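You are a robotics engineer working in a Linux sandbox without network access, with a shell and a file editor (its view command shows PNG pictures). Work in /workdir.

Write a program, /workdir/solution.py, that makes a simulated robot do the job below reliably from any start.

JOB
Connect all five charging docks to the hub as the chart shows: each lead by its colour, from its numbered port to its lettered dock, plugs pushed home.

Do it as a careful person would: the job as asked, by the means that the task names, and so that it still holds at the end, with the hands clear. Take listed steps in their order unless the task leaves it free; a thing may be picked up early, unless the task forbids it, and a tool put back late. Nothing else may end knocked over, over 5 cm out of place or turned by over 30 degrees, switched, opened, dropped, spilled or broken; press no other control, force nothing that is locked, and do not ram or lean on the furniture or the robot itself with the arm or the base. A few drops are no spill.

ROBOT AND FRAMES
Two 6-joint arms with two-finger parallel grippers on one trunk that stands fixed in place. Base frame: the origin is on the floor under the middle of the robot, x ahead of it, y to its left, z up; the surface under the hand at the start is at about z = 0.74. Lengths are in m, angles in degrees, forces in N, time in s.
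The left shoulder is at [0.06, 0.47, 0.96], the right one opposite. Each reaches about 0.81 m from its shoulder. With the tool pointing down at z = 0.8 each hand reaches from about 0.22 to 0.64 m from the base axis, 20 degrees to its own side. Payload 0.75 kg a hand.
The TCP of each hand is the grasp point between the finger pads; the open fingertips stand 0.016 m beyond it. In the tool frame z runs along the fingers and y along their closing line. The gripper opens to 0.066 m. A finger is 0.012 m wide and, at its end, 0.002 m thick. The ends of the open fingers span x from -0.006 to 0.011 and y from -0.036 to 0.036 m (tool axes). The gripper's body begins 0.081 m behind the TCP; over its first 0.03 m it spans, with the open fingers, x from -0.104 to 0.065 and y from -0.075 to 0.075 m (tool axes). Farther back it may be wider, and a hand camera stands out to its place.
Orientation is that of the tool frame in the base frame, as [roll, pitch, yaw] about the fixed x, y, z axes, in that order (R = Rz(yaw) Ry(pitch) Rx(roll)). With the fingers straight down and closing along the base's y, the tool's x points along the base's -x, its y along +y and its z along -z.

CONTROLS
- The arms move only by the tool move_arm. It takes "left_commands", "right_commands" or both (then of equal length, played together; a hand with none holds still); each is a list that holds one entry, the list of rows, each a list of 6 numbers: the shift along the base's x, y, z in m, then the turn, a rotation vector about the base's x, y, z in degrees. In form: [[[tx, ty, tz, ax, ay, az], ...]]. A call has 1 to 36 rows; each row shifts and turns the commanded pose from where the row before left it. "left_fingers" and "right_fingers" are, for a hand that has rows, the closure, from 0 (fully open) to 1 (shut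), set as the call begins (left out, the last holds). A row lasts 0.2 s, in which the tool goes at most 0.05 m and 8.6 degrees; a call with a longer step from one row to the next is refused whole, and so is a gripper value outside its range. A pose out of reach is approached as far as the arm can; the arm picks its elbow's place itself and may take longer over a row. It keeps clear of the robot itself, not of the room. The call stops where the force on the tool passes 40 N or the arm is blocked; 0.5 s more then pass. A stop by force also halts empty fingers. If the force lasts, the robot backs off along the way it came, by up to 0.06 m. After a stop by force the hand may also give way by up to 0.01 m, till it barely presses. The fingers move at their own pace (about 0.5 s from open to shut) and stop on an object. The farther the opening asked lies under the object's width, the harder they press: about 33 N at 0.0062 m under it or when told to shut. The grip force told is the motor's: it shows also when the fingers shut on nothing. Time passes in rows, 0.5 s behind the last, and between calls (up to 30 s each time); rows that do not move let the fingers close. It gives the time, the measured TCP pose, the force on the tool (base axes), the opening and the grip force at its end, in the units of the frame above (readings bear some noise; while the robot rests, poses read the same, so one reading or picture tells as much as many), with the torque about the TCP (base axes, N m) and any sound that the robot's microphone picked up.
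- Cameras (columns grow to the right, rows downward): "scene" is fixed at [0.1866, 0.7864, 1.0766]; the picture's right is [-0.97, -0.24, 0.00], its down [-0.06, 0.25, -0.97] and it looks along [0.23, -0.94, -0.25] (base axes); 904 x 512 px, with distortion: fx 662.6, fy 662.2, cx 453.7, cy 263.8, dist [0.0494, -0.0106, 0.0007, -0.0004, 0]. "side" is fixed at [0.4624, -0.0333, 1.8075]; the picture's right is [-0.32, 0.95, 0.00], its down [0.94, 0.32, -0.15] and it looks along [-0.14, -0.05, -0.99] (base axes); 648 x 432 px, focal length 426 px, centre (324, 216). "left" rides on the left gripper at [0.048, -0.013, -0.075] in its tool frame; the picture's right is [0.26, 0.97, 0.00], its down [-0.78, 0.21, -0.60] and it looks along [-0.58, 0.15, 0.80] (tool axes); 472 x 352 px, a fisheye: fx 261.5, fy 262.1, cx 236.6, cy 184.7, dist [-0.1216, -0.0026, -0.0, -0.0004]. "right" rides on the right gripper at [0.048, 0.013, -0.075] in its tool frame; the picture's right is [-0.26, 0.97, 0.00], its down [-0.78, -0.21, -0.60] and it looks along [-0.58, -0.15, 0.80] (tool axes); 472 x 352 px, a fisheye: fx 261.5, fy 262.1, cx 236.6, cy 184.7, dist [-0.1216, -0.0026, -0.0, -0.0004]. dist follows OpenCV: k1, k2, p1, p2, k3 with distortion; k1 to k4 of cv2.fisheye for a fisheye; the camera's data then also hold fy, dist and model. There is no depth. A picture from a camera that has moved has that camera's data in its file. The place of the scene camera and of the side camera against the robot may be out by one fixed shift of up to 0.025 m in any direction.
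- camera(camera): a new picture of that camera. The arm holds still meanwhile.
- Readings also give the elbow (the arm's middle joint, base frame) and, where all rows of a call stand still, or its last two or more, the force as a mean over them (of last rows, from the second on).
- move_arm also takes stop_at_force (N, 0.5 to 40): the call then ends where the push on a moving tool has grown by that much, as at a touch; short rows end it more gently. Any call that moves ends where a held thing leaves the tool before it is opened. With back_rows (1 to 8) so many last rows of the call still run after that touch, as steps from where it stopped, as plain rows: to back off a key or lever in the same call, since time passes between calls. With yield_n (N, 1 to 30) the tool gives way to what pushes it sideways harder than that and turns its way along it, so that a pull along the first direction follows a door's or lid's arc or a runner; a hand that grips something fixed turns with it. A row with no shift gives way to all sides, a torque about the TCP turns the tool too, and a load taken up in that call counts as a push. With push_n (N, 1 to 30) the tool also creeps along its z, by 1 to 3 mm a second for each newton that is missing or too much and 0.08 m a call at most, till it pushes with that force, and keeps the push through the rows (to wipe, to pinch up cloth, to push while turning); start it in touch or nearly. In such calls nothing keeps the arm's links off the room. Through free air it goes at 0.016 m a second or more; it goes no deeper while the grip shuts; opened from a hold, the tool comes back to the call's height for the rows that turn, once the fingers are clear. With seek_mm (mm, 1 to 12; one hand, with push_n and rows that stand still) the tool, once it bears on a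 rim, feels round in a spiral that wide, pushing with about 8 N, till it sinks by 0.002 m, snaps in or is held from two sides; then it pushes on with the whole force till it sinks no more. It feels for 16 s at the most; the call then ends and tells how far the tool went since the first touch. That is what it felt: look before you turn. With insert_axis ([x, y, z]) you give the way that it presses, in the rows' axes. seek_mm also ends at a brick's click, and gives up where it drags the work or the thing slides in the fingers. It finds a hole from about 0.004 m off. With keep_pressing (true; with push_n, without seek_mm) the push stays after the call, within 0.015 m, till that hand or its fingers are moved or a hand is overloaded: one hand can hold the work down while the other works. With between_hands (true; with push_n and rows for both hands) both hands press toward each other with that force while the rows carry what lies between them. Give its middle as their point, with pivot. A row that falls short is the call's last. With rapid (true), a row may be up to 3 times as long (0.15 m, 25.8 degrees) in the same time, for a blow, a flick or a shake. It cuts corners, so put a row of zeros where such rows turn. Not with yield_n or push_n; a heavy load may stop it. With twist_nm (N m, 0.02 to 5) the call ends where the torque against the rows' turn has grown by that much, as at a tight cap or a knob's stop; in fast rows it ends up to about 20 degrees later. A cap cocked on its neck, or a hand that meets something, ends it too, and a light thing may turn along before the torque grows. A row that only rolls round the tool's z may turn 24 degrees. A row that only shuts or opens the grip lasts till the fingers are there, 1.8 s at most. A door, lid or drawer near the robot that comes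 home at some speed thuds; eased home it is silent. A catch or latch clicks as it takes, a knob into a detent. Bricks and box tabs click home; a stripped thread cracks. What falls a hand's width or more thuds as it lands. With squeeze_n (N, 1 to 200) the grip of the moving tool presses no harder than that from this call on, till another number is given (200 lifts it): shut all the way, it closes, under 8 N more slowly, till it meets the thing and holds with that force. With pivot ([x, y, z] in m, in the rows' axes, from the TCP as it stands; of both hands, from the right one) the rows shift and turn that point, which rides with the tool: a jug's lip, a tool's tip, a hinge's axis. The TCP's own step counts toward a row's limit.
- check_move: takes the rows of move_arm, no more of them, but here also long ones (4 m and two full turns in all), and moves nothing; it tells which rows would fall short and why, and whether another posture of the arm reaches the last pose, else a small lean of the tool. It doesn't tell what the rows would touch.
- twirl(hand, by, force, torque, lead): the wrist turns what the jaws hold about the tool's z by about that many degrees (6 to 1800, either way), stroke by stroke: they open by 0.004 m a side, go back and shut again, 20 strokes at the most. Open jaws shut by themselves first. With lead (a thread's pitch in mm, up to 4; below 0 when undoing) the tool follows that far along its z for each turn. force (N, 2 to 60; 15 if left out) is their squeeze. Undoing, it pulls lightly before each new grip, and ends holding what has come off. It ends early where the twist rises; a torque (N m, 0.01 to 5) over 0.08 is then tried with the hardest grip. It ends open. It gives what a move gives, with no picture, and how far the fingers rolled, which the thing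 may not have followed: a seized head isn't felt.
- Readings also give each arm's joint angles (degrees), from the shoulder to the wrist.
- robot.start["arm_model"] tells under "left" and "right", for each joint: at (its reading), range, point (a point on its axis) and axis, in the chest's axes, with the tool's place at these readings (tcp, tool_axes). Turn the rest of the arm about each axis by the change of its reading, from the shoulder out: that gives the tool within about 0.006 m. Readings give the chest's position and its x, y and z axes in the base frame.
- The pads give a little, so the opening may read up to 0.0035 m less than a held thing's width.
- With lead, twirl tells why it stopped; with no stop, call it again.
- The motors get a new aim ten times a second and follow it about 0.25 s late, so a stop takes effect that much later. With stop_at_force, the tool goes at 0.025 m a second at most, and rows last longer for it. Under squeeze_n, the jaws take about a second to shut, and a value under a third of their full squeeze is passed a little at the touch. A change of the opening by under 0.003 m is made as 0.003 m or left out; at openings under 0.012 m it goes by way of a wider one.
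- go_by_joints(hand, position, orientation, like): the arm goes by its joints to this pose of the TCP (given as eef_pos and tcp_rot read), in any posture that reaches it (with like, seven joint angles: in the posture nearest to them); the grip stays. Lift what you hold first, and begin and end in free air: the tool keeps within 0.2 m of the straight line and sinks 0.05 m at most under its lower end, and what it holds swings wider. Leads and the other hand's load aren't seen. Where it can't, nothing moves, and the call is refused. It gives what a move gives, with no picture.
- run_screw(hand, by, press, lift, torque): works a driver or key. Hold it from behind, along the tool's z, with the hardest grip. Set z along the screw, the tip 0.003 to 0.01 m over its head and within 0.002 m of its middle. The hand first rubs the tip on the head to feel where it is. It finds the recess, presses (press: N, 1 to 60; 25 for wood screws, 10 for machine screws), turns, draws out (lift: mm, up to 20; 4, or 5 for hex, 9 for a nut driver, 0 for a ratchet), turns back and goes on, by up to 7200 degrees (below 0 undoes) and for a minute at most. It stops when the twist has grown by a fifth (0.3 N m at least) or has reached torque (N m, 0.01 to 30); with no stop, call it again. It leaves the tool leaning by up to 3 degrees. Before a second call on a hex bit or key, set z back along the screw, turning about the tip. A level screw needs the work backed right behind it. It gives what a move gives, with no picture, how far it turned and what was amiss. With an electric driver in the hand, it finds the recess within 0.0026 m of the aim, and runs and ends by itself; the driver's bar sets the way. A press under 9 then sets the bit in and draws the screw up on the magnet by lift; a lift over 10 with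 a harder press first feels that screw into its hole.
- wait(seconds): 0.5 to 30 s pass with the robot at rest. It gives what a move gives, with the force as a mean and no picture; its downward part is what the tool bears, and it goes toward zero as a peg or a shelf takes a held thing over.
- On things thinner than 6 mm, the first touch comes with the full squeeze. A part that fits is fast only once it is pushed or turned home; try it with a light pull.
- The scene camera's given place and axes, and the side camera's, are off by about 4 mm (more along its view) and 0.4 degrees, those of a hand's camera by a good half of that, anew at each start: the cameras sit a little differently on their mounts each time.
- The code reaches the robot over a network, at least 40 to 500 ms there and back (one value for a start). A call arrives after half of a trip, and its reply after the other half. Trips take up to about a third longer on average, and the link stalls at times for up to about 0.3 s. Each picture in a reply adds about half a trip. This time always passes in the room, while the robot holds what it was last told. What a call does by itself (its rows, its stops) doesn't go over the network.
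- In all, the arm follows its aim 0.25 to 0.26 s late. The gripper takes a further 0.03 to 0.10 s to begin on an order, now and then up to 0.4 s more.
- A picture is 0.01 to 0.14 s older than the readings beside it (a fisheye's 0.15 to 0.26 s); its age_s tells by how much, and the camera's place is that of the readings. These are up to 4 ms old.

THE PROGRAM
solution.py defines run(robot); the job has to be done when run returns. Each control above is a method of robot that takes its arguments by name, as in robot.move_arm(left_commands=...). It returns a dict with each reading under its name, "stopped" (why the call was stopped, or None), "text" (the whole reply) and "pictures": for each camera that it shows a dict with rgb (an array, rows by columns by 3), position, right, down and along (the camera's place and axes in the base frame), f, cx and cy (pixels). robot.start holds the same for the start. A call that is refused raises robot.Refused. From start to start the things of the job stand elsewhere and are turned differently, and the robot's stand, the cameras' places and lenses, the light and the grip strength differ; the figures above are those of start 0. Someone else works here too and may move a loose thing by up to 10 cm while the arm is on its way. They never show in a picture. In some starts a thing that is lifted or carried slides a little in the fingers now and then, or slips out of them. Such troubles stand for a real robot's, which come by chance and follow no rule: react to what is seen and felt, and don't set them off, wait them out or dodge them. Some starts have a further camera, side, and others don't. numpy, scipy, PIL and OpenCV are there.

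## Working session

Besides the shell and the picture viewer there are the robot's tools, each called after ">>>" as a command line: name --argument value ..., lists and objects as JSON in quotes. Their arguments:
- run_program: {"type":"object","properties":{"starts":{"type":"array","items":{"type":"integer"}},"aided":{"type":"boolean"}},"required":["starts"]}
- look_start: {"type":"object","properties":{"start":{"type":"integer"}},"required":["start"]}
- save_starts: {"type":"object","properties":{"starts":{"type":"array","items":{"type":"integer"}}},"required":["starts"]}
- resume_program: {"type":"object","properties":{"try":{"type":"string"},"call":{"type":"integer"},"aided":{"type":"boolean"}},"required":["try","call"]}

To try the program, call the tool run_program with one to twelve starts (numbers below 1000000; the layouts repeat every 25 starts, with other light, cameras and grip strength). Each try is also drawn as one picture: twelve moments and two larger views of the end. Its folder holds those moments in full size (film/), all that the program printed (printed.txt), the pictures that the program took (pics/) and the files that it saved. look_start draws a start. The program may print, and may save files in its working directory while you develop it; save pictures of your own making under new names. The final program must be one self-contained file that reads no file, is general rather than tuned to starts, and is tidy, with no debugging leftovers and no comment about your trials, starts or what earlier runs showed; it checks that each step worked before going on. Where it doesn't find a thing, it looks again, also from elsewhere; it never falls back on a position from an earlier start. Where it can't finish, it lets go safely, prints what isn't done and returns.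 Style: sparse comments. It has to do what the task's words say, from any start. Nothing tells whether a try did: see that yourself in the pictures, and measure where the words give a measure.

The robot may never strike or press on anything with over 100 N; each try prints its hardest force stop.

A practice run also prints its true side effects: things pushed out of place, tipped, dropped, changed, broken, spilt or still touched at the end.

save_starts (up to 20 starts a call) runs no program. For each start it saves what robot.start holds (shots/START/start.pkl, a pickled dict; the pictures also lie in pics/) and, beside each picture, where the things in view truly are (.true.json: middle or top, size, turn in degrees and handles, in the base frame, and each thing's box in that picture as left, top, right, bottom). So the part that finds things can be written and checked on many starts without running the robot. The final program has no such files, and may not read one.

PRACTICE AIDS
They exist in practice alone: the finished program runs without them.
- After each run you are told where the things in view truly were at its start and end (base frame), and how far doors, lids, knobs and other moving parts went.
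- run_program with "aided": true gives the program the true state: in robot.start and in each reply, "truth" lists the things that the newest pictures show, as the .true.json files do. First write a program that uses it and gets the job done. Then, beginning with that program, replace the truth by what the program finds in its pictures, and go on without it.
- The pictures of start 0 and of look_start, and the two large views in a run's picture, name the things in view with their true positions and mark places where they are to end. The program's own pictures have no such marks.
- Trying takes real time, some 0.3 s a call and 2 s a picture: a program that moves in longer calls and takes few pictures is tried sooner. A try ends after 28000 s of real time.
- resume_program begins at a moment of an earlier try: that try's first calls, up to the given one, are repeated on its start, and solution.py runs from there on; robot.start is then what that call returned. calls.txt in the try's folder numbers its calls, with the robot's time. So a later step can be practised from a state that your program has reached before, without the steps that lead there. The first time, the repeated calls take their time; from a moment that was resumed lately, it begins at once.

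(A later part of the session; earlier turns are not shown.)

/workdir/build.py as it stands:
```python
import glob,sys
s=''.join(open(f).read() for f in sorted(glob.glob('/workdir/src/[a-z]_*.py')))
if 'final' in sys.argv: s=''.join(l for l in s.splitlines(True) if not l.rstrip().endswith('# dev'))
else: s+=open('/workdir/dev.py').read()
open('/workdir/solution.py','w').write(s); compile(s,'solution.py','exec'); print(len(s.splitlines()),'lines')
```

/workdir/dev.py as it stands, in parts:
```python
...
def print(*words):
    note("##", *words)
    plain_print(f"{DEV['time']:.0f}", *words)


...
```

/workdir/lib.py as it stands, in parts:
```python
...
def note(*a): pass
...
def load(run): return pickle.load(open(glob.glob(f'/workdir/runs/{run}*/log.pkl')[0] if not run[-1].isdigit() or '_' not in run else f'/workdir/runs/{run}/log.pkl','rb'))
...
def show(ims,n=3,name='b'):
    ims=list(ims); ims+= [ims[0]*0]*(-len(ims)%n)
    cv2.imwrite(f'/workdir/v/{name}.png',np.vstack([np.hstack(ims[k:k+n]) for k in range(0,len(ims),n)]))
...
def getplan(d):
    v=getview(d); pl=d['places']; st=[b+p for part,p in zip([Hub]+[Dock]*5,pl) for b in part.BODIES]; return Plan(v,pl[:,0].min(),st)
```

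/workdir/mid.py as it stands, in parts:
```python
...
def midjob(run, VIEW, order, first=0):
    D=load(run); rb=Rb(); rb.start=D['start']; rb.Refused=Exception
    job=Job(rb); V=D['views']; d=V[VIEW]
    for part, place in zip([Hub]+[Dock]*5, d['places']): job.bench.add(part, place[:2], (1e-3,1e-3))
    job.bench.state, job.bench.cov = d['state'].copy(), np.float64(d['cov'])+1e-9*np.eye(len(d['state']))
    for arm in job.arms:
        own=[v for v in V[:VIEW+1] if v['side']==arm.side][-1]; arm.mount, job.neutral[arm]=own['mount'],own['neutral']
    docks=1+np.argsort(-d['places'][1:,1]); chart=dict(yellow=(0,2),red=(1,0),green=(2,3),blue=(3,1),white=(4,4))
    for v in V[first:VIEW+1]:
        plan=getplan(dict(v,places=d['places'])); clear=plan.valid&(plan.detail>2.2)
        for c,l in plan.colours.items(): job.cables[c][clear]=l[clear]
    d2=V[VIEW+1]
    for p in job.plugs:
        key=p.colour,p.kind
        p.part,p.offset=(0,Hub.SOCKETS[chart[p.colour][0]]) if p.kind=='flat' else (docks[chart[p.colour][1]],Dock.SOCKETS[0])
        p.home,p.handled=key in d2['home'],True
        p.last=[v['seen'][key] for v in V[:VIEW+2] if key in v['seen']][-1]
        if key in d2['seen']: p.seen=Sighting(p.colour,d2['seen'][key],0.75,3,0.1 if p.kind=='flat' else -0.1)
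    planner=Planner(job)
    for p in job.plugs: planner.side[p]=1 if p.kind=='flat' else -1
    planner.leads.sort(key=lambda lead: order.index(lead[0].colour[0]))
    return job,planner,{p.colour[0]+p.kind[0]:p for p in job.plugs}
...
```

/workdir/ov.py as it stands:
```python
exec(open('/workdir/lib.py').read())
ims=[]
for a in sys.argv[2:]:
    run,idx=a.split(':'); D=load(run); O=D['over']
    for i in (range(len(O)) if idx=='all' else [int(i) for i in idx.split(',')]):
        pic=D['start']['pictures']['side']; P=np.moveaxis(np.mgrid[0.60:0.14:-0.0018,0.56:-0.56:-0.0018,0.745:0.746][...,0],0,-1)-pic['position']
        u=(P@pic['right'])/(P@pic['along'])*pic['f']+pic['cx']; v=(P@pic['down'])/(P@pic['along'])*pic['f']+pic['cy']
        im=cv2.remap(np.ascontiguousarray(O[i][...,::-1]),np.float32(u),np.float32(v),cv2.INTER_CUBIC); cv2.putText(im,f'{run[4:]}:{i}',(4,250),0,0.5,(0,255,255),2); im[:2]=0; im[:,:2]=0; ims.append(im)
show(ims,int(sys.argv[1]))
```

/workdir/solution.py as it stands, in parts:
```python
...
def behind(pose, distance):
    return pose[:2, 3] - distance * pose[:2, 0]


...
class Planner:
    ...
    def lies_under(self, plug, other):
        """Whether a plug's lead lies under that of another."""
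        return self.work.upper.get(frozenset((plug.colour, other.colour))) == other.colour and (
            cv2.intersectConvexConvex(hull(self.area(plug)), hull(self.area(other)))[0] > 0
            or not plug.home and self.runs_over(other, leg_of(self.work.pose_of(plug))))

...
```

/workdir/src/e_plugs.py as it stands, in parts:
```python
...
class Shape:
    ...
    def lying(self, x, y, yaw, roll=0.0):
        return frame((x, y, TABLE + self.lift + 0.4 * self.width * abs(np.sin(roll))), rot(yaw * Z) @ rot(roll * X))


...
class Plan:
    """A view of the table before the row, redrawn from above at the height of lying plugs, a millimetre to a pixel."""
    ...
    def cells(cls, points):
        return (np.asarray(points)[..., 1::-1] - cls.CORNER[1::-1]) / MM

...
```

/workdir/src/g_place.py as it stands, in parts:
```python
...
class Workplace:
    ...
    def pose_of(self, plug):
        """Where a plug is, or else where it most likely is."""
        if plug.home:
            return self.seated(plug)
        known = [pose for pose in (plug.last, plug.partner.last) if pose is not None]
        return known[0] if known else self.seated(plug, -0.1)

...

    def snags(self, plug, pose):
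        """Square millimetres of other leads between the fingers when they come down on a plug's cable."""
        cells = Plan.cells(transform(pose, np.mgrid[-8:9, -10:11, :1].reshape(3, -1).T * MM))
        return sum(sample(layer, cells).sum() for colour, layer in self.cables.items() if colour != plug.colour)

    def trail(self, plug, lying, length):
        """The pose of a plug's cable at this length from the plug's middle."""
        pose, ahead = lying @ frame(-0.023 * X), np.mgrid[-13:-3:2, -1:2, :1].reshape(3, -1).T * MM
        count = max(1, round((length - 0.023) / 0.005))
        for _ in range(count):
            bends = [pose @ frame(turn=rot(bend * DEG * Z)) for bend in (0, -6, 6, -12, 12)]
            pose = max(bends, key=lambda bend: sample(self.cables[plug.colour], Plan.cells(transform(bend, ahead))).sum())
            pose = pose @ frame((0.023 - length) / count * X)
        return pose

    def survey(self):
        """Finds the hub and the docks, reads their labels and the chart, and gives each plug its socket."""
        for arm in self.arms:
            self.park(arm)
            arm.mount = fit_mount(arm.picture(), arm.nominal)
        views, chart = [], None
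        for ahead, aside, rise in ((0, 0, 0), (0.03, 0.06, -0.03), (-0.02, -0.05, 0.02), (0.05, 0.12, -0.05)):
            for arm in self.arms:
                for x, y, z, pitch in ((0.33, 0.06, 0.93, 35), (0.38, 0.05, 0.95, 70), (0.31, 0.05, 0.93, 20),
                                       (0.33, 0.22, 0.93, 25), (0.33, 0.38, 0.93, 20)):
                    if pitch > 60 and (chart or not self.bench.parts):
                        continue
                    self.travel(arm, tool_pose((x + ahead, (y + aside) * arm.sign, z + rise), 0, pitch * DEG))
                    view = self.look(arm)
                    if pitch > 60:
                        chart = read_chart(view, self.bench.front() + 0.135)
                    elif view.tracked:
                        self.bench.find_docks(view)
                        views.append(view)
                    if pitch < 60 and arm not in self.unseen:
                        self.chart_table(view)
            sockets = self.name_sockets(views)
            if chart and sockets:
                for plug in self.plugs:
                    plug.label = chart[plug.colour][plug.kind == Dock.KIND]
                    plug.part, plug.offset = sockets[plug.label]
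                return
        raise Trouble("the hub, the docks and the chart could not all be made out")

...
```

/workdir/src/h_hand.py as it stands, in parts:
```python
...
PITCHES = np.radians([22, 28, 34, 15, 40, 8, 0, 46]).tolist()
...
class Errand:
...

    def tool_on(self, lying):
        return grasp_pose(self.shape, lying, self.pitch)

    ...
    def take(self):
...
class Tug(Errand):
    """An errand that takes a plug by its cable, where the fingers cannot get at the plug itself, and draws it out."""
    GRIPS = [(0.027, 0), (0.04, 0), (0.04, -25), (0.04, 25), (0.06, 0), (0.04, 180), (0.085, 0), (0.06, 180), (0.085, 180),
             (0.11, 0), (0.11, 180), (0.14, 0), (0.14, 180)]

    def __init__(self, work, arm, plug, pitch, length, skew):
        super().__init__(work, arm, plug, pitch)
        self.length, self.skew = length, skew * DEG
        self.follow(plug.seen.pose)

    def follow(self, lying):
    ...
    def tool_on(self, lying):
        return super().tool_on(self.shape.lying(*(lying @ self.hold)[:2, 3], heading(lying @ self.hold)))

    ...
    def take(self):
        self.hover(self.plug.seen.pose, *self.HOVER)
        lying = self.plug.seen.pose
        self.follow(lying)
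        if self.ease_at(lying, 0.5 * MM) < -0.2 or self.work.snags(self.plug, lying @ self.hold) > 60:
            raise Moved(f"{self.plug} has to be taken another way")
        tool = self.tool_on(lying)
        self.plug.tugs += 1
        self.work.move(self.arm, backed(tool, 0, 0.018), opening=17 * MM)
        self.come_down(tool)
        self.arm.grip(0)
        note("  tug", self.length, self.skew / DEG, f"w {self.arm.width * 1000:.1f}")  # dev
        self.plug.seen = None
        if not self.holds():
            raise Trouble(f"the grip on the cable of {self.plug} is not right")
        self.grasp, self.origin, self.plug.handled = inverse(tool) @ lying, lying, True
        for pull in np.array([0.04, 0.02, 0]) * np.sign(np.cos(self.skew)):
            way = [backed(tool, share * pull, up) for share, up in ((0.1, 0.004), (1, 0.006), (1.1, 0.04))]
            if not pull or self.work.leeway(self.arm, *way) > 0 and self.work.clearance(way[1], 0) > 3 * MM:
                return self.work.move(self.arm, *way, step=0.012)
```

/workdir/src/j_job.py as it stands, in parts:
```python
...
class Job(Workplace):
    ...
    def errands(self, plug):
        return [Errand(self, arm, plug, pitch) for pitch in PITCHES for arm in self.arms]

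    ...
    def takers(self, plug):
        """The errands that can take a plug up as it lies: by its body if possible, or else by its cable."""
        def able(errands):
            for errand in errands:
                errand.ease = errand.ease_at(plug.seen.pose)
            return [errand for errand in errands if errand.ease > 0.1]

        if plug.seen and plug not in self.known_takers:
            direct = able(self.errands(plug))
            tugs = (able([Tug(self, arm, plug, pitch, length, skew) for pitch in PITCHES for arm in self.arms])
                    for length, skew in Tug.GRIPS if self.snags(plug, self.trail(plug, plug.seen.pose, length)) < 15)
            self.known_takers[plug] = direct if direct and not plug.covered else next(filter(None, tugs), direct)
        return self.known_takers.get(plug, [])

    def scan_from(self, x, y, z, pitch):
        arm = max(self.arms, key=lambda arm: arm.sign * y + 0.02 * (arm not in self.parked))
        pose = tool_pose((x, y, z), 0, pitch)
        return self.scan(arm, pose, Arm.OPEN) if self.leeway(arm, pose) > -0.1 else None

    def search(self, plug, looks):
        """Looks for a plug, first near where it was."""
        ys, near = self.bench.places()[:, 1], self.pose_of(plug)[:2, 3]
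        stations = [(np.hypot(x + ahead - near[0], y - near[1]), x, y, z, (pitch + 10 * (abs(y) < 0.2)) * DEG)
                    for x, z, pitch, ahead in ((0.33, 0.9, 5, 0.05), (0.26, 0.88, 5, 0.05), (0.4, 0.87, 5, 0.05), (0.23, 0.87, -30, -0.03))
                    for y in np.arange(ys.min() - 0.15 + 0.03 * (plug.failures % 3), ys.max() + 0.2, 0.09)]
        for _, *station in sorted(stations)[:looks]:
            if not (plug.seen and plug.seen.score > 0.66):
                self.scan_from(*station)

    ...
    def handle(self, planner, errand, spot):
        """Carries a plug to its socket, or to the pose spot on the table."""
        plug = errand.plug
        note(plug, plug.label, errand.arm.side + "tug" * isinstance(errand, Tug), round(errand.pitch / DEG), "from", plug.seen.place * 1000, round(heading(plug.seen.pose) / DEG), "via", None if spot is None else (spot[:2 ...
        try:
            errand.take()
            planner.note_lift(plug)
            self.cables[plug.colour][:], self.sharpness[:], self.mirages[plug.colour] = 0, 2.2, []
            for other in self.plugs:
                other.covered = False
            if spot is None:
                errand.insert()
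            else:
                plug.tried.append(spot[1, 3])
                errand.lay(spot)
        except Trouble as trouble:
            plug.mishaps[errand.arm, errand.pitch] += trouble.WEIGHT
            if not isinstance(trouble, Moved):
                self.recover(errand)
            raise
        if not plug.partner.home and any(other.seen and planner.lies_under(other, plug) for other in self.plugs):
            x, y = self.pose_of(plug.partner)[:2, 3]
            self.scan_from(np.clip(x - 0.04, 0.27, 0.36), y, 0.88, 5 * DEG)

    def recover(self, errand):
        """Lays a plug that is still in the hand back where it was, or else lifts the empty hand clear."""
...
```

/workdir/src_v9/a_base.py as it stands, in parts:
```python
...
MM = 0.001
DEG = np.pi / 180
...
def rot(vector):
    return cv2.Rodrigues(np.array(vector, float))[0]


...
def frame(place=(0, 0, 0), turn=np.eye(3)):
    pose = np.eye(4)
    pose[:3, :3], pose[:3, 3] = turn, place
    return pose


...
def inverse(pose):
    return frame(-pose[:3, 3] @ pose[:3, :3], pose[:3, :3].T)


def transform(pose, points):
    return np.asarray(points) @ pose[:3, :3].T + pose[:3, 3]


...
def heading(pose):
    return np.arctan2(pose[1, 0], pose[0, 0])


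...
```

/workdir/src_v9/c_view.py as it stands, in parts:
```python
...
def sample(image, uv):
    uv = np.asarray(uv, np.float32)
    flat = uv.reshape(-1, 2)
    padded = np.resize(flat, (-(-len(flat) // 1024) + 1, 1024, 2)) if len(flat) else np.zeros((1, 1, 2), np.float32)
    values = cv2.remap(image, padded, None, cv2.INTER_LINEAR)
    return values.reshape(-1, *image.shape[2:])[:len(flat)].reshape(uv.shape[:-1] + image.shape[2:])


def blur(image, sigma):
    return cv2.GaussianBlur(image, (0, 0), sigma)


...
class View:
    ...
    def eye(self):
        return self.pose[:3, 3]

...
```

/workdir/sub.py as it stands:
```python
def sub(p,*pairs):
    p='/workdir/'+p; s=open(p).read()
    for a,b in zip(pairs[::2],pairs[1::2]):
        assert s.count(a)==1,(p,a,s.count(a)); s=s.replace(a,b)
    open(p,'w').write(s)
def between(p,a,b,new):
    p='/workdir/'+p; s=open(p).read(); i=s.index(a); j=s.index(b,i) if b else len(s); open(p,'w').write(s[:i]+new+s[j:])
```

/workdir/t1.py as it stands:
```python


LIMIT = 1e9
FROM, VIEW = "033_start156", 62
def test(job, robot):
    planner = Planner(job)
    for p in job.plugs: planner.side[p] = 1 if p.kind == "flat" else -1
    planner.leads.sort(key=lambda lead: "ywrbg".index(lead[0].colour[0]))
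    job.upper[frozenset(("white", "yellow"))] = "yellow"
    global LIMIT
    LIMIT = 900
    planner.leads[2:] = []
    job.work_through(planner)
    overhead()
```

>>> resume_program --try "033_start156" --call 197

```text
start 156: the program ran to its end; ended at 389 s after 16 calls; force stops 0; side effects: none; picture: runs/035_start156/film.png
truly, at the start (base frame, m): red lead middle [0.283, 0.036, 0.742]; red flat plug middle [0.366, 0.129, 0.745], turned -63.0 degrees; red round plug middle [0.407, 0.049, 0.746], turned -63.0 degrees; blue lead middle [0.33, -0.301, 0.742]; blue flat plug middle [0.453, -0.327, 0.745], turned -123.0 degrees; blue round plug middle [0.404, -0.403, 0.746], turned -123.0 degrees; yellow lead middle [0.32, -0.104, 0.742]; yellow flat plug middle [0.401, -0.009, 0.745], turned -61.0 degrees; yellow round plug middle [0.444, -0.087, 0.746], turned -61.0 degrees; green lead middle [0.322, 0.364, 0.742]; green flat plug middle [0.442, 0.327, 0.745], turned -128.0 degrees; green round plug middle [0.386, 0.256, 0.746], turned -128.0 degrees; white lead middle [0.273, -0.175, 0.743]; white flat plug middle [0.339, -0.069, 0.745], turned -53.0 degrees; white round plug middle [0.394, -0.14, 0.746], turned -53.0 degrees; docked battery middle [0.572, 0.16, 0.805], turned -90.0 degrees
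truly, at the end (base frame, m): red lead middle [0.31, 0.053, 0.742]; red flat plug middle [0.366, 0.131, 0.745], turned -71.0 degrees; red round plug middle [0.442, 0.106, 0.746], turned -57.0 degrees; blue lead middle [0.33, -0.301, 0.742]; blue flat plug middle [0.453, -0.327, 0.745], turned -123.0 degrees; blue round plug middle [0.404, -0.403, 0.746], turned -123.0 degrees; yellow lead middle [0.409, -0.056, 0.757]; yellow flat plug middle [0.51, 0.067, 0.774], turned -89.0 degrees; yellow round plug middle [0.511, -0.175, 0.774], turned -90.0 degrees; green lead middle [0.322, 0.364, 0.742]; green flat plug middle [0.442, 0.327, 0.745], turned -128.0 degrees; green round plug middle [0.386, 0.256, 0.746], turned -128.0 degrees; white lead middle [0.315, -0.112, 0.744]; white flat plug middle [0.43, -0.154, 0.748], turned -110.0 degrees; white round plug middle [0.374, -0.211, 0.746], turned -117.0 degrees; docked battery middle [0.572, -0.175, 0.805], turned -90.0 degrees
388 a cable lies across the white lead's flat plug
388 Traceback (most recent call last):
  File "solution.py", line 2396, in run
    test(job, robot)
    ~~~~^^^^^^^^^^^^
  File "solution.py", line 2416, in test
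    job.work_through(planner)
    ~~~~~~~~~~~~~~~~^^^^^^^^^
  File "solution.py", line 2234, in work_through
    self.step(planner, plug)
    ~~~~~~~~~^^^^^^^^^^^^^^^
  File "solution.py", line 2208, in step
    move = planner.next_move()
  File "solution.py", line 2028, in next_move
    return self.draw_out(self.next_plug()) or self.cleared(self.advance(self.next_plug()))
                                              ~~~~~~~~~~~~^^^^^^^^^^^^^^^^^^^^^^^^^^^^^^^^
  File "solution.py", line 2017, in cleared
    first = self.set_aside(other)
  File "solution.py", line 1982, in set_aside
    if (not move and rank[other.colour] > rank[plug.colour] and self.lies_under(plug, other)
                     ~~~~^^^^^^^^^^^^^^
KeyError: 'green'

388 calls 15 time 388.1
```

```bash
cd /workdir; grep -v "^      \[view\|^    push" runs/035_start156/notes.txt | cut -c1-150 | head -70; python3 ov.py 3 035_start156:all
```

```text
the white lead's flat plug None right 22 from [ 429. -156.  745.] -36 via None
  locate flat score 0.63 det 5.6 share 0.52 clutter 100 [ 427.6 -156.2  746.2] -18.2 roll 0.0 moved [-1.4 -0.2  1.2]
  cover 118
## a cable lies across the white lead's flat plug
## Traceback (most recent call last):
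  File "solution.py", line 2396, in run
    test(job, robot)
    ~~~~^^^^^^^^^^^^
  File "solution.py", line 2416, in test
    job.work_through(planner)
    ~~~~~~~~~~~~~~~~^^^^^^^^^
  File "solution.py", line 2234, in work_through
    self.step(planner, plug)
    ~~~~~~~~~^^^^^^^^^^^^^^^
  File "solution.py", line 2208, in step
    move = planner.next_move()
  File "solution.py", line 2028, in next_move
    return self.draw_out(self.next_plug()) or self.cleared(self.advance(self.next_plug()))
                                              ~~~~~~~~~~~~^^^^^^^^^^^^^^^^^^^^^^^^^^^^^^^^
  File "solution.py", line 2017, in cleared
    first = self.set_aside(other)
  File "solution.py", line 1982, in set_aside
    if (not move and rank[other.colour] > rank[plug.colour] and self.lies_under(plug, other)
                     ~~~~^^^^^^^^^^^^^^
KeyError: 'green'

## calls 15 time 388.1Traceback (most recent call last):
  File "/workdir/ov.py", line 9, in <module>
    show(ims,int(sys.argv[1]))
    ~~~~^^^^^^^^^^^^^^^^^^^^^^
  File "<string>", line 19, in show
IndexError: list index out of range
```

```bash
cd /workdir; python3 - <<'E'
from sub import *
sub('t1.py','    planner.leads[2:] = []\n','    for lead in planner.leads[2:]:\n        for p in lead: p.failures = 9\n')
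E
python3 build.py; cat resume.py t1.py >> solution.py
```

```text
2357 lines
```

>>> resume_program --try "033_start156" --call 197

```text
start 156: the program ran to its end; ended at 722 s after 155 calls; force stops 0; side effects: none; picture: runs/036_start156/film.png
truly, at the start (base frame, m): red lead middle [0.283, 0.036, 0.742]; red flat plug middle [0.366, 0.129, 0.745], turned -63.0 degrees; red round plug middle [0.407, 0.049, 0.746], turned -63.0 degrees; blue lead middle [0.33, -0.301, 0.742]; blue flat plug middle [0.453, -0.327, 0.745], turned -123.0 degrees; blue round plug middle [0.404, -0.403, 0.746], turned -123.0 degrees; yellow lead middle [0.32, -0.104, 0.742]; yellow flat plug middle [0.401, -0.009, 0.745], turned -61.0 degrees; yellow round plug middle [0.444, -0.087, 0.746], turned -61.0 degrees; green lead middle [0.322, 0.364, 0.742]; green flat plug middle [0.442, 0.327, 0.745], turned -128.0 degrees; green round plug middle [0.386, 0.256, 0.746], turned -128.0 degrees; white lead middle [0.273, -0.175, 0.743]; white flat plug middle [0.339, -0.069, 0.745], turned -53.0 degrees; white round plug middle [0.394, -0.14, 0.746], turned -53.0 degrees; docked battery middle [0.572, 0.16, 0.805], turned -90.0 degrees
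truly, at the end (base frame, m): red lead middle [0.31, 0.053, 0.742]; red flat plug middle [0.366, 0.131, 0.745], turned -71.0 degrees; red round plug middle [0.442, 0.106, 0.746], turned -57.0 degrees; blue lead middle [0.28, -0.493, 0.742]; blue flat plug middle [0.319, -0.4, 0.745], turned -48.0 degrees; blue round plug middle [0.39, -0.41, 0.746], turned -47.0 degrees; yellow lead middle [0.409, -0.058, 0.757]; yellow flat plug middle [0.51, 0.067, 0.774], turned -89.0 degrees; yellow round plug middle [0.511, -0.175, 0.774], turned -90.0 degrees; green lead middle [0.322, 0.364, 0.742]; green flat plug middle [0.442, 0.327, 0.745], turned -128.0 degrees; green round plug middle [0.386, 0.256, 0.746], turned -128.0 degrees; white lead middle [0.384, -0.232, 0.75]; white flat plug middle [0.435, -0.157, 0.748], turned -113.0 degrees; white round plug middle [0.51, -0.355, 0.773], turned -90.0 degrees; docked battery middle [0.572, -0.175, 0.805], turned -90.0 degrees
388 a cable lies across the white lead's flat plug
435 a cable lies across the white lead's flat plug
489 a cable lies across the white lead's flat plug
523 the grip on the cable of the white lead's flat plug is not right
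550 the grip on the cable of the white lead's flat plug is not right
570 the grip on the cable of the white lead's flat plug is not right
606 the grip on the cable of the white lead's flat plug is not right
627 the grip on the cable of the white lead's flat plug is not right
659 the grip on the cable of the white lead's flat plug is not right
697 the grip on the cable of the white lead's flat plug is not right
720 the grip on the cable of the white lead's flat plug is not right
720 calls 154 time 720.3
```

```bash
cd /workdir; grep -v "^      \[view\|^    push" runs/036_start156/notes.txt | cut -c1-150 | head -70; python3 ov.py 3 036_start156:all
```

```text
the white lead's flat plug None right 22 from [ 429. -156.  745.] -36 via None
  locate flat score 0.62 det 5.6 share 0.54 clutter 103 [ 428.1 -156.5  745.6] -18.1 roll 0.0 moved [-0.9 -0.5  0.6]
  cover 120
## a cable lies across the white lead's flat plug
the blue lead's flat plug None right 28 from [ 451. -329.  745.] -32 via (array([ 317.9, -400. ]), 45)
  locate flat score 0.85 det 5.6 share 0.95 clutter 5 [ 451.7 -329.4  743.8] -33.0 roll 0.0 moved [ 0.7 -0.4 -1.2]
  cover 0
  locate flat score 0.83 det 7.9 share 0.79 clutter 2 [ 452.1 -330.   743. ] -32.9 roll 0.0 moved [ 1.1 -1.  -2. ]
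  cover 0
  down [0.3 0.9 0.5] [-3.2  0.8  7.4]
  inspect share 0.88 [-1.8  0.  -0.2 -0.1 -0.8 -1.2] w 16.0
      [over 0]
the white lead's flat plug None right 22 from [ 429. -157.  745.] -15 via None
  locate flat score 0.64 det 5.5 share 0.48 clutter 109 [ 427.2 -156.   746.3] -21.7 roll 0.0 moved [-1.8  1.   1.3]
  cover 130
## a cable lies across the white lead's flat plug
the white lead's round plug None right 22 from [ 373. -213.  746.] -28 via None
  locate round score 0.84 det 5.7 share 0.84 clutter 0 [ 372.  -212.3  746.9] -27.4 roll 0.0 moved [-1.   0.7  0.9]
  cover 0
  locate round score 0.85 det 7.9 share 0.89 clutter 0 [ 371.4 -211.4  747.6] -27.0 roll 0.0 moved [-1.6  1.6  1.6]
  cover 0
  down [-0.1 -0.5  0.3] [-4.7 -4.8  7.2]
  wide 0.56 0.60 [ 2.6  0.2 -0.3  0.  -0.4  0.2]
  inspect share 0.56 [ 1.7  0.2  0.  -0.1  0.1  0.2] w 10.6
  wide 0.57 0.58 [ 1.3  0.1  0.   0.   0.7 -0.1]
  inspect share 0.57 [ 1.4  0.1  0.   0.   0.3 -0. ] w 10.6
  wide 0.56 0.54 [ 1.   0.1  0.1  0.   0.1 -0.5]
  inspect share 0.56 [ 0.7  0.   0.1 -0.  -0.3 -0.5] w 10.6
   aim [0. 0. 0.] tip [-4.8  0.4  0.9] lead [ 0. -0.  1.] 0.0
   touch [-3.1 -0.1  0.5]
   home [ 4.5 -0.1  1.1] [-4.   0.7  0. ]
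  gap white round share 0.73 colour 1.00 [-0.4 -0.2  0.1]
      [over 1]
the white lead's flat plug None right 28 from [ 429. -157.  745.] -29 via None
  locate flat score 0.65 det 5.2 share 0.56 clutter 98 [ 432.7 -159.8  745.4] -18.1 roll 0.0 moved [ 3.7 -2.8  0.4]
  cover 116
## a cable lies across the white lead's flat plug
the white lead's flat plug None righttug 0 from [ 436. -161.  745.] -16 via (array([ 372.9, -210. ]), 50)
  down [ 0.3  0.2 -0.1] [-0.5 -1.8  6.6]
  tug 0.1 0.0 w 0.0
## the grip on the cable of the white lead's flat plug is not right
the white lead's flat plug None righttug 0 from [ 433. -160.  745.] -24 via (array([ 347.9, -210. ]), 64)
  down [-1.3 -1.8  0.3] [-1.6 -4.7  7.9]
  tug 0.1 0.0 w 0.0
## the grip on the cable of the white lead's flat plug is not right
the white lead's flat plug None righttug 0 from [ 432. -159.  745.] -20 via (array([317.9, -80. ]), 70)
  down [-0.2  0.4 -0. ] [-4.5 -5.8  5.2]
  tug 0.1 0.0 w 0.0
## the grip on the cable of the white lead's flat plug is not right
the white lead's flat plug None righttug 0 from [ 433. -160.  745.] -21 via (array([ 347.9, -210. ]), 64)
  down [-0.6  0.2 -0.5] [-1.7 -0.9  4.6]
  tug 0.1 0.0 w 0.0
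## the grip on the cable of the white lead's flat plug is not right
the white lead's flat plug None righttug 0 from [ 433. -160.  745.] -24 via (array([ 317.9, -100. ]), 70)
  down [ 0.4 -0.4 -0.1] [ 0.4 -1.7  7. ]
  tug 0.1 0.0 w 0.0
## the grip on the cable of the white lead's flat plug is not right
the white lead's flat plug None righttug 0 from [ 432. -159.  745.] -20 via (array([ 347.9, -210. ]), 64)
  down [-0.5  0.  -0.1] [ 0.2 -3.5 11.6]
  eased [-0.6 -0.1 -0. ] [-1.9 -2.2  1.8]
  tug 0.1 0.0 w 0.0
## the grip on the cable of the white lead's flat plug is not right
the white lead's flat plug None righttug 0 from [ 434. -160.  745.] -17 via (array([ 372.9, -210. ]), 50)
  down [-0.7 -1.   0.2] [-3.6 -6.3  5.1]
  tug 0.1 0.0 w 0.0
## the grip on the cable of the white lead's flat plug is not right
the white lead's flat plug None righttug 8 from [ 433. -160.  745.] -29 via (array([317.9, -80. ]), 70)
  down [0.4 1.8 0.6] [-1.4 -1.7  5.2]
  tug 0.1 0.0 w 0.0
## the grip on the cable of the white lead's flat plug is not right
```

```bash
cd /workdir; grep -A3 "righttug" runs/036_start156/notes.txt | grep view | head -4; cat > q6.py <<'E'
exec(open('/workdir/mid.py').read())
ims=[]
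for VIEW in map(int,sys.argv[2:]):
    job,pl,P=midjob(sys.argv[1],VIEW,'ywrbg',max(0,VIEW-12)); p=P['wf']; d=load(sys.argv[1])['views'][VIEW]; plan=getplan(d)
    a=np.uint8(np.clip(plan.rgb[...,::-1]*1.3,0,255)); b=np.uint8(np.dstack([job.cables['white'],np.maximum(job.cables['white'],job.cables['yellow']*.6),np.maximum(job.cables['white'],job.cables['yellow']*.6)])*255)
    t=time.time()
    for L in (0.027,0.04,0.06,0.085,0.11,0.14,0.17):
        T=job.trail(p,job.pose_of(p),L); print(VIEW,L,(T[:2,3]*1000).round(),round(heading(T)/DEG),round(job.snags(p,T)))
        for im in (a,b): cv2.line(im,*[tuple(Plan.cells(transform(T,(0,s*0.008,0))).round().astype(int)) for s in (-1,1)],(255,0,255),1)
    print(time.time()-t)
    c=np.s_[100:330,380:640]; ims.append(cv2.resize(np.vstack([a[c][::-1,::-1],b[c][::-1,::-1]]),None,fx=2,fy=2))
show(ims,len(ims))
E
python3 q6.py 036_start156 20 24
```

```text
      [view 18 call 62 t 512 right fit 0.51]
      [view 21 call 73 t 540 right fit 0.51]
      [view 24 call 84 t 560 right fit 0.47]
      [view 29 call 99 t 596 right fit 0.49]Traceback (most recent call last):
  File "/workdir/q6.py", line 4, in <module>
    job,pl,P=midjob(sys.argv[1],VIEW,'ywrbg',max(0,VIEW-12)); p=P['wf']; d=load(sys.argv[1])['views'][VIEW]; plan=getplan(d)
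             ~~~~~~^^^^^^^^^^^^^^^^^^^^^^^^^^^^^^^^^^^^^^^^^
  File "<string>", line 18, in midjob
IndexError: list index out of range
```

View /workdir/v/b.png

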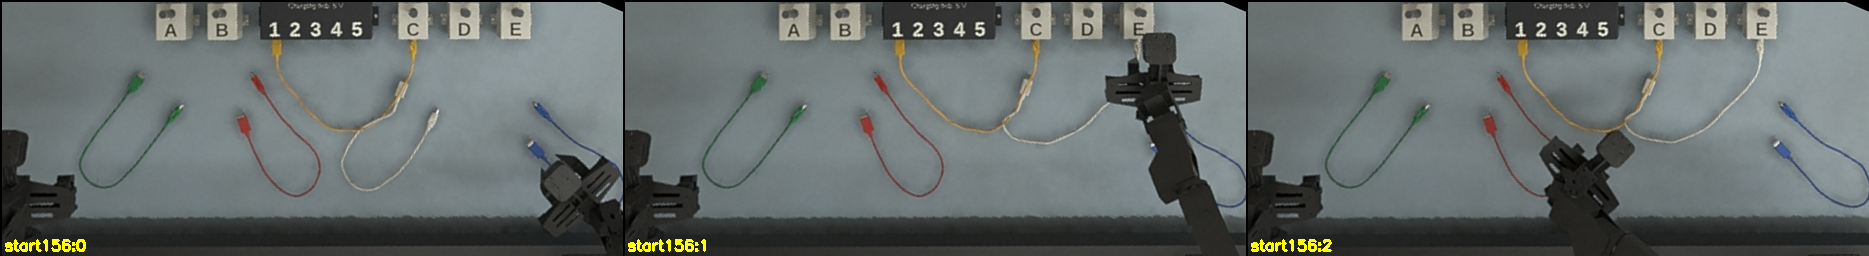

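```bash
cd /workdir; python3 - <<'E'
from sub import *
between('src/g_place.py','    def snags(self, plug, pose):','    def survey(self):','''    def snags(self, plug, pose):
        """Square millimetres of other leads between the fingers when they come down on a plug's cable, if that is there."""
        cells = Plan.cells(transform(pose, np.mgrid[-8:9, -10:11, :1].reshape(3, -1).T * MM))
        areas = {colour: sample(layer, cells).sum() for colour, layer in self.cables.items()}
        return sum(areas.values()) - areas[plug.colour] if areas[plug.colour] > 25 else np.inf

    def trail(self, plug, lying):
        """Follows a plug's cable; gives its pose for each 5 mm from the plug's middle on."""
        layer, bends = blur(self.cables[plug.colour], 1.5), np.radians([0, -8, 8, -18, 18, -32, 32])
        starts = transform(lying, [(-0.025, aside * MM, 0) for aside in (0, -2, 2, -4, 4)])
        paths, scores = np.c_[starts[:, :2], np.full(5, heading(lying))][:, None], np.array([0, -0.05, -0.05, -0.2, -0.2])
        for _ in range(34):
            yaws = paths[:, -1, 2:] + bends
            ends = np.dstack([paths[:, -1, :1] - 0.005 * np.cos(yaws), paths[:, -1, 1:2] - 0.005 * np.sin(yaws), yaws]).reshape(-1, 3)
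            scores = (scores[:, None] - 1.5 * bends ** 2).ravel() + sample(layer, Plan.cells(ends))
            order = np.argsort(-scores)
            kept = order[np.sort(np.unique(np.round(ends[order] / (2 * MM, 2 * MM, 0.2)), axis=0, return_index=True)[1])[:600]]
            paths, scores = np.concatenate([paths[kept // len(bends)], ends[kept, None]], 1), scores[kept]
        yaws = gaussian_filter1d(paths[0, :, 2], 1, mode="nearest")
        return [lying] * 5 + [plug.shape.lying(x, y, yaw) for (x, y, _), yaw in zip(paths[0], yaws)]

''')
sub('src/j_job.py','''            direct = able(self.errands(plug))
            tugs = (able([Tug(self, arm, plug, pitch, length, skew) for pitch in PITCHES for arm in self.arms])
                    for length, skew in Tug.GRIPS if self.snags(plug, self.trail(plug, plug.seen.pose, length)) < 15)
            self.known_takers[plug] = direct if direct and not plug.covered else next(filter(None, tugs), direct)
''','''            self.known_takers[plug] = direct = able(self.errands(plug))
            if plug.covered or not direct:
                trail = self.trail(plug, plug.seen.pose)
                tugs = (able([Tug(self, arm, plug, pitch, trail, index, skew) for pitch in PITCHES for arm in self.arms])
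                        for index, skew in Tug.GRIPS if self.snags(plug, trail[index]) < 15)
                self.known_takers[plug] = next(filter(None, tugs), direct)
''')
between('src/h_hand.py','    GRIPS = [(0.027','    def tool_on(self, lying):\n        return super','''    GRIPS = [(5, 0), (8, 0), (8, -25), (8, 25), (12, 0), (8, 180), (17, 0), (12, 180), (17, 180), (22, 0), (22, 180), (28, 0),
             (28, 180), (34, 0), (34, 180)]

    def __init__(self, work, arm, plug, pitch, trail, index, skew):
        super().__init__(work, arm, plug, pitch)
        self.index, self.skew = index, skew * DEG
        self.follow(trail)

    def follow(self, trail):
        """Notes the place on the cable that the fingers are to take."""
        self.hold = inverse(trail[0]) @ trail[self.index] @ frame(turn=rot(self.skew * Z))

''')
sub('src/h_hand.py','        self.follow(lying)\n','        self.follow(self.work.trail(self.plug, lying))\n','note("  tug", self.length,','note("  tug", self.index,')
E
python3 - <<'E'
import re
s=open('/workdir/mid.py').read()
s=s.replace("p.last=[v['seen'][key] for v in V[:VIEW+2] if key in v['seen']][-1]","p.last=([np.eye(4)]+[v['seen'][key] for v in V[:VIEW+2] if key in v['seen']])[-1]")
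s=s.replace("own=[v for v in V[:VIEW+1] if v['side']==arm.side][-1]","own=([V[0]]+[v for v in V[:VIEW+1] if v['side']==arm.side])[-1]")
open('/workdir/mid.py','w').write(s)
s=open('/workdir/q6.py').read()
s=s.replace("for L in (0.027,0.04,0.06,0.085,0.11,0.14,0.17):","TR=job.trail(p,job.pose_of(p))\n    for L in (5,8,12,17,22,28,34):").replace("T=job.trail(p,job.pose_of(p),L)","T=TR[L]").replace("round(job.snags(p,T))","job.snags(p,T)")
open('/workdir/q6.py','w').write(s)
E
python3 q6.py 036_start156 5 17 18 24 | cut -c1-40 | paste - - - - - - - -
```

```text
5 5 [ 405. -151.] -16 67.92036	5 8 [ 392. -144.] -36 50.24836	5 12 [ 381. -128.] -65 42.6998	5 17 [ 373. -104.] -67 80.24699	5 22 [356. -86.] -36 inf	5 28 [332. -68.] -33 0.0	5 34 [307. -51.] -30 0.0	0.10106658935546875
17 5 [ 412. -154.] -16 72.87897	17 8 [ 398. -149.] -27 54.04783	17 12 [ 385. -134.] -56 29.78067	17 17 [ 379. -110.] -73 73.51708	17 22 [365. -90.] -56 inf	17 28 [348. -65.] -56 inf	17 34 [331. -40.] -56 inf	0.09617829322814941
18 5 [ 411. -158.] -18 74.768524	18 8 [ 397. -151.] -35 53.303974	18 12 [ 386. -135.] -55 19.040115	18 17 [ 367. -120.] -18 inf	18 22 [ 344. -126.] 39 0.0	18 28 [ 334. -154.] 80 0.0	18 34 [ 331. -184.] 83 0.0	0.10199928283691406
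24 5 [ 407. -154.] -21 64.901474	24 8 [ 395. -146.] -45 36.248688	24 12 [ 383. -130.] -48 40.22966	24 17 [ 361. -120.] -6 64.55338	24 22 [ 341. -130.] 53 0.0	24 28 [ 332. -159.] 82 0.0	24 34 [ 330. -189.] 85 0.0	0.1073601245880127
```

View /workdir/v/b.png

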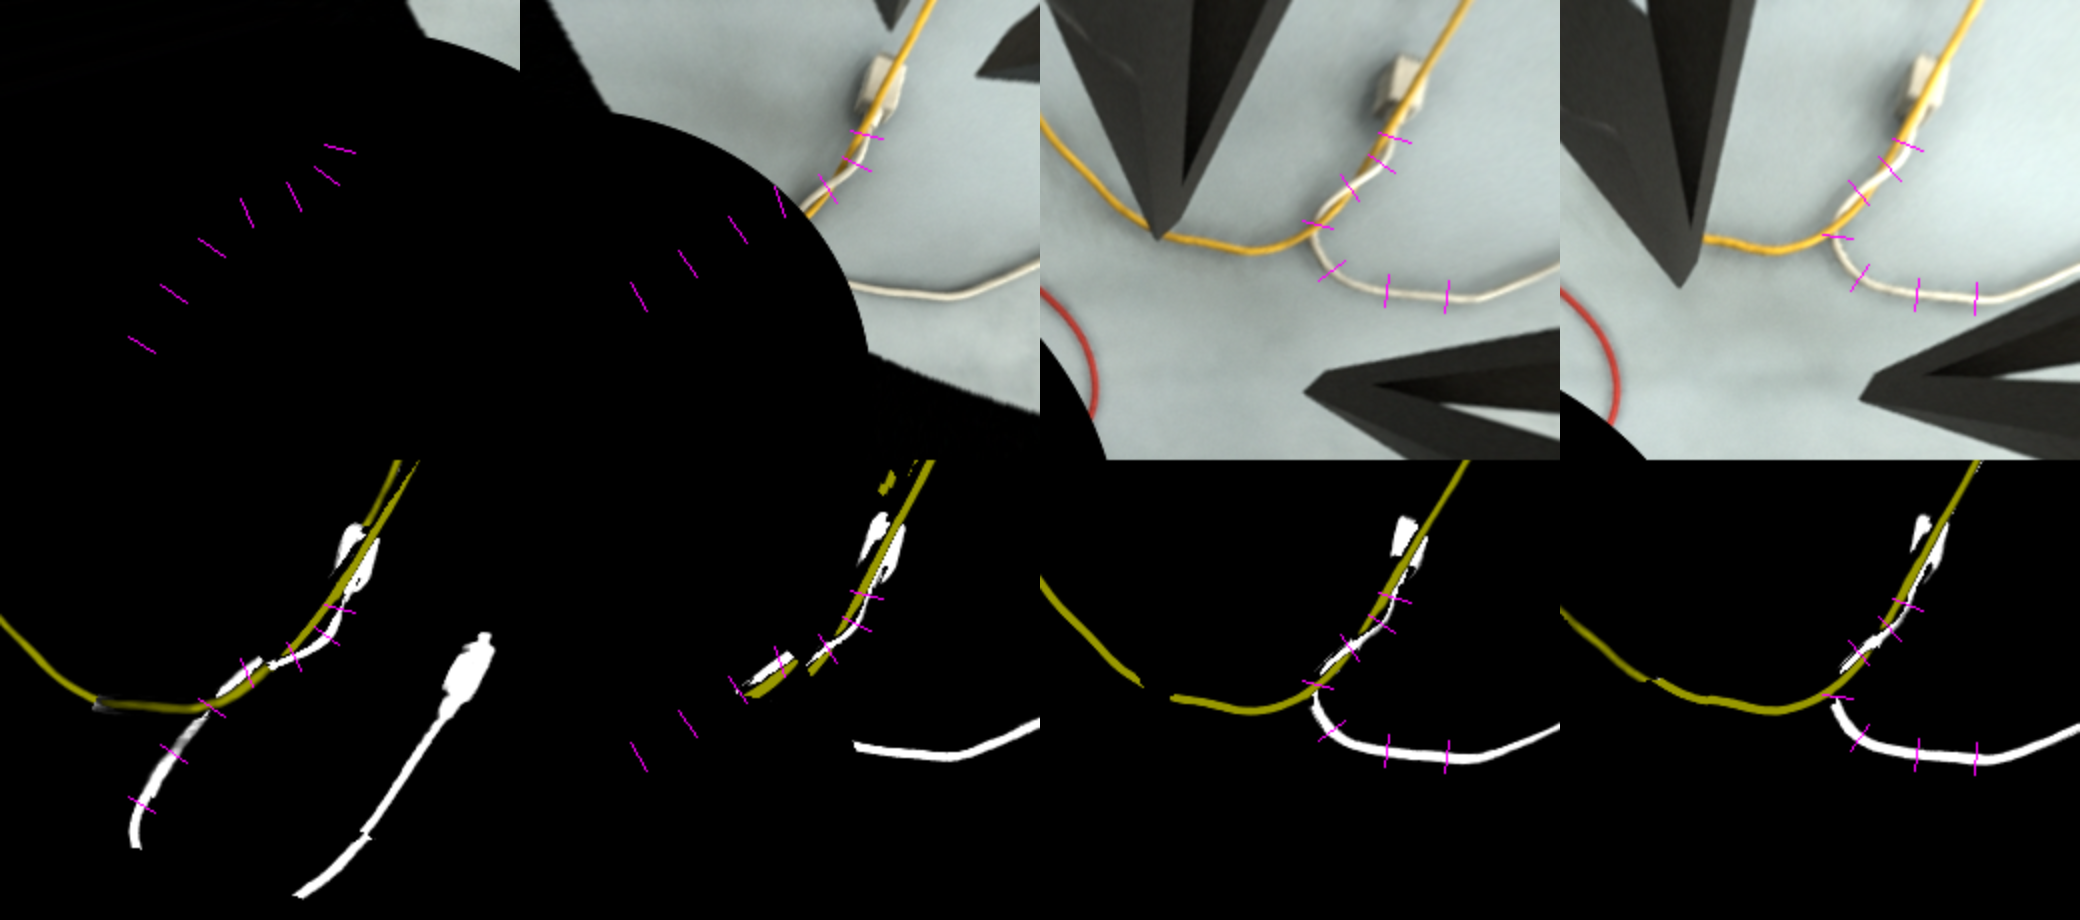

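```bash
cd /workdir; python3 - <<'E'
from sub import *
sub('src/j_job.py','''                self.recover(errand)
            raise
        if not plug.partner.home and any(other.seen and planner.lies_under(other, plug) for other in self.plugs):
            x, y = self.pose_of(plug.partner)[:2, 3]
            self.scan_from(np.clip(x - 0.04, 0.27, 0.36), y, 0.88, 5 * DEG)
''','''                self.recover(errand)
            elif plug.covered:
                self.scan_over(*behind(self.pose_of(plug), 0.09))
            raise
        if not plug.partner.home and any(other.seen and planner.lies_under(other, plug) for other in self.plugs):
            self.scan_over(*self.pose_of(plug.partner)[:2, 3])
''','''    def search(self, plug, looks):''','''    def scan_over(self, x, y):
        self.scan_from(np.clip(x - 0.04, 0.27, 0.36), y, 0.88, 5 * DEG)

    def search(self, plug, looks):''')
E
python3 build.py; cat resume.py t1.py >> solution.py
```

```text
2369 lines
```

>>> resume_program --try "033_start156" --call 197

```text
start 156: the program ran to its end; ended at 692 s after 183 calls; force stops 0; side effects: none; picture: runs/037_start156/film.png
truly, at the start (base frame, m): red lead middle [0.283, 0.036, 0.742]; red flat plug middle [0.366, 0.129, 0.745], turned -63.0 degrees; red round plug middle [0.407, 0.049, 0.746], turned -63.0 degrees; blue lead middle [0.33, -0.301, 0.742]; blue flat plug middle [0.453, -0.327, 0.745], turned -123.0 degrees; blue round plug middle [0.404, -0.403, 0.746], turned -123.0 degrees; yellow lead middle [0.32, -0.104, 0.742]; yellow flat plug middle [0.401, -0.009, 0.745], turned -61.0 degrees; yellow round plug middle [0.444, -0.087, 0.746], turned -61.0 degrees; green lead middle [0.322, 0.364, 0.742]; green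 flat plug middle [0.442, 0.327, 0.745], turned -128.0 degrees; green round plug middle [0.386, 0.256, 0.746], turned -128.0 degrees; white lead middle [0.273, -0.175, 0.743]; white flat plug middle [0.339, -0.069, 0.745], turned -53.0 degrees; white round plug middle [0.394, -0.14, 0.746], turned -53.0 degrees; docked battery middle [0.572, 0.16, 0.805], turned -90.0 degrees
truly, at the end (base frame, m): red lead middle [0.31, 0.054, 0.742]; red flat plug middle [0.366, 0.131, 0.745], turned -71.0 degrees; red round plug middle [0.442, 0.106, 0.746], turned -57.0 degrees; blue lead middle [0.281, -0.494, 0.742]; blue flat plug middle [0.319, -0.4, 0.745], turned -46.0 degrees; blue round plug middle [0.39, -0.41, 0.746], turned -46.0 degrees; yellow lead middle [0.413, -0.069, 0.754]; yellow flat plug middle [0.51, 0.067, 0.774], turned -89.0 degrees; yellow round plug middle [0.51, -0.174, 0.774], turned -92.0 degrees; green lead middle [0.322, 0.364, 0.742]; green flat plug middle [0.442, 0.327, 0.745], turned -128.0 degrees; green round plug middle [0.386, 0.256, 0.746], turned -128.0 degrees; white lead middle [0.415, -0.251, 0.751]; white flat plug middle [0.409, -0.27, 0.749], turned -95.0 degrees; white round plug middle [0.51, -0.355, 0.773], turned -89.0 degrees; docked battery middle [0.572, -0.355, 0.805], turned -90.0 degrees
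392 a cable lies across the white lead's flat plug
428 a cable lies across the white lead's flat plug
449 the fingers have come down on something beside the white lead's flat plug
470 the fingers have come down on something beside the white lead's flat plug
484 the fingers have come down on something beside the white lead's flat plug
498 the fingers have come down on something beside the white lead's flat plug
519 the fingers have come down on something beside the white lead's flat plug
565 the grip on the white lead's flat plug is not right (17.6 mm)
590 the white lead's flat plug lay on a cable and needs a better grip
614 the white lead's flat plug lay on a cable and needs a better grip
689 calls 182 time 689.3
```

```bash
cd /workdir; grep -v "^      \[view\|^    push\|locate\|cover\|inspect\|wide" runs/037_start156/notes.txt | cut -c1-150 | head -70; python3 ov.py 3 037_start156:all
```

```text
the white lead's flat plug None right 22 from [ 428. -156.  745.] -36 via None
## a cable lies across the white lead's flat plug
the white lead's flat plug None righttug 0 from [ 427. -156.  745.] -23 via (array([318., -80.]), 0)
  down [0.8 0.6 2.2] [-0.6 -1.1  6.8]
  tug 12 0.0 w 2.2
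      [over 0]
the white lead's flat plug None right 22 from [307. -90. 746.] -25 via None
## a cable lies across the white lead's flat plug
the white lead's flat plug None lefttug 22 from [314. -90. 745.] -17 via (array([318., -40.]), 0)
  down [ 1.9 -4.3  7.3] [ 0.2 -1.6  9.3]
## the fingers have come down on something beside the white lead's flat plug
the white lead's flat plug None righttug 15 from [319. -97. 745.] -17 via (array([318., -40.]), 0)
  down [2.  3.6 7.4] [-2.  -2.1 18. ]
## the fingers have come down on something beside the white lead's flat plug
the white lead's flat plug None righttug 8 from [320. -98. 745.] -19 via (array([318., -40.]), 0)
  down [2.3 4.3 7.6] [-0.2 -3.  15.2]
## the fingers have come down on something beside the white lead's flat plug
the white lead's flat plug None righttug 22 from [317. -99. 745.] -21 via (array([318., -40.]), 0)
  down [1.4 3.2 5.8] [-2.6  0.9 16. ]
## the fingers have come down on something beside the white lead's flat plug
the white lead's flat plug None lefttug 28 from [ 321. -102.  745.] -21 via (array([318., -40.]), 0)
  down [ 1.2 -4.4  6.5] [-1.7 -0.3 10. ]
## the fingers have come down on something beside the white lead's flat plug
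the white lead's flat plug None righttug 15 from [ 323. -108.  745.] -24 via (array([318., -40.]), 0)
  down [-0.7 -0.1  0.3] [-4.4 -8.1  8. ]
  tug 5 0.0 w 5.6
      [over 1]
the white lead's flat plug None right 28 from [326. -48. 745.] -5 via None
  down [-0.2 -0.3  1.2] [-5.3 -7.8  7.1]
## the grip on the white lead's flat plug is not right (17.6 mm)
the white lead's flat plug None right 34 from [328. -49. 745.] -8 via None
  down [-0.4  1.6  1.5] [-4.3 -2.6  4.7]
## the white lead's flat plug lay on a cable and needs a better grip
the white lead's flat plug None right 40 from [331. -67. 745.] -11 via None
  down [-0.4  2.   1.6] [-0.7  1.9  5.6]
## the white lead's flat plug lay on a cable and needs a better grip
the blue lead's flat plug None right 28 from [ 450. -328.  745.] -36 via (array([ 318., -400.]), 45)
  down [0.6 1.  0.5] [-5.5 -2.6  9.6]
  eased [0.5 1.1 0.4] [-3.1 -2.3  7.5]
      [over 2]
the white lead's round plug None right 22 from [ 366. -188.  746.] -68 via None
  down [-0.9 -0.7  0.9] [-4.2 -4.1  9.2]
  eased [-0.8 -0.8  0.9] [-5.3 -3.6  6.5]
   aim [0. 0. 0.] tip [-3.9 -0.6  0.3] lead [ 0. -0.  1.] 0.0
   touch [-3.4 -0.4 -0. ]
   home [4.7 0.2 0.4] [-4.4  0.3  2.6]
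  gap white round share 0.74 colour 1.00 [-0.8 -0.2  0.1]
      [over 3]
      [over 4]
## calls 182 time 689.3
```

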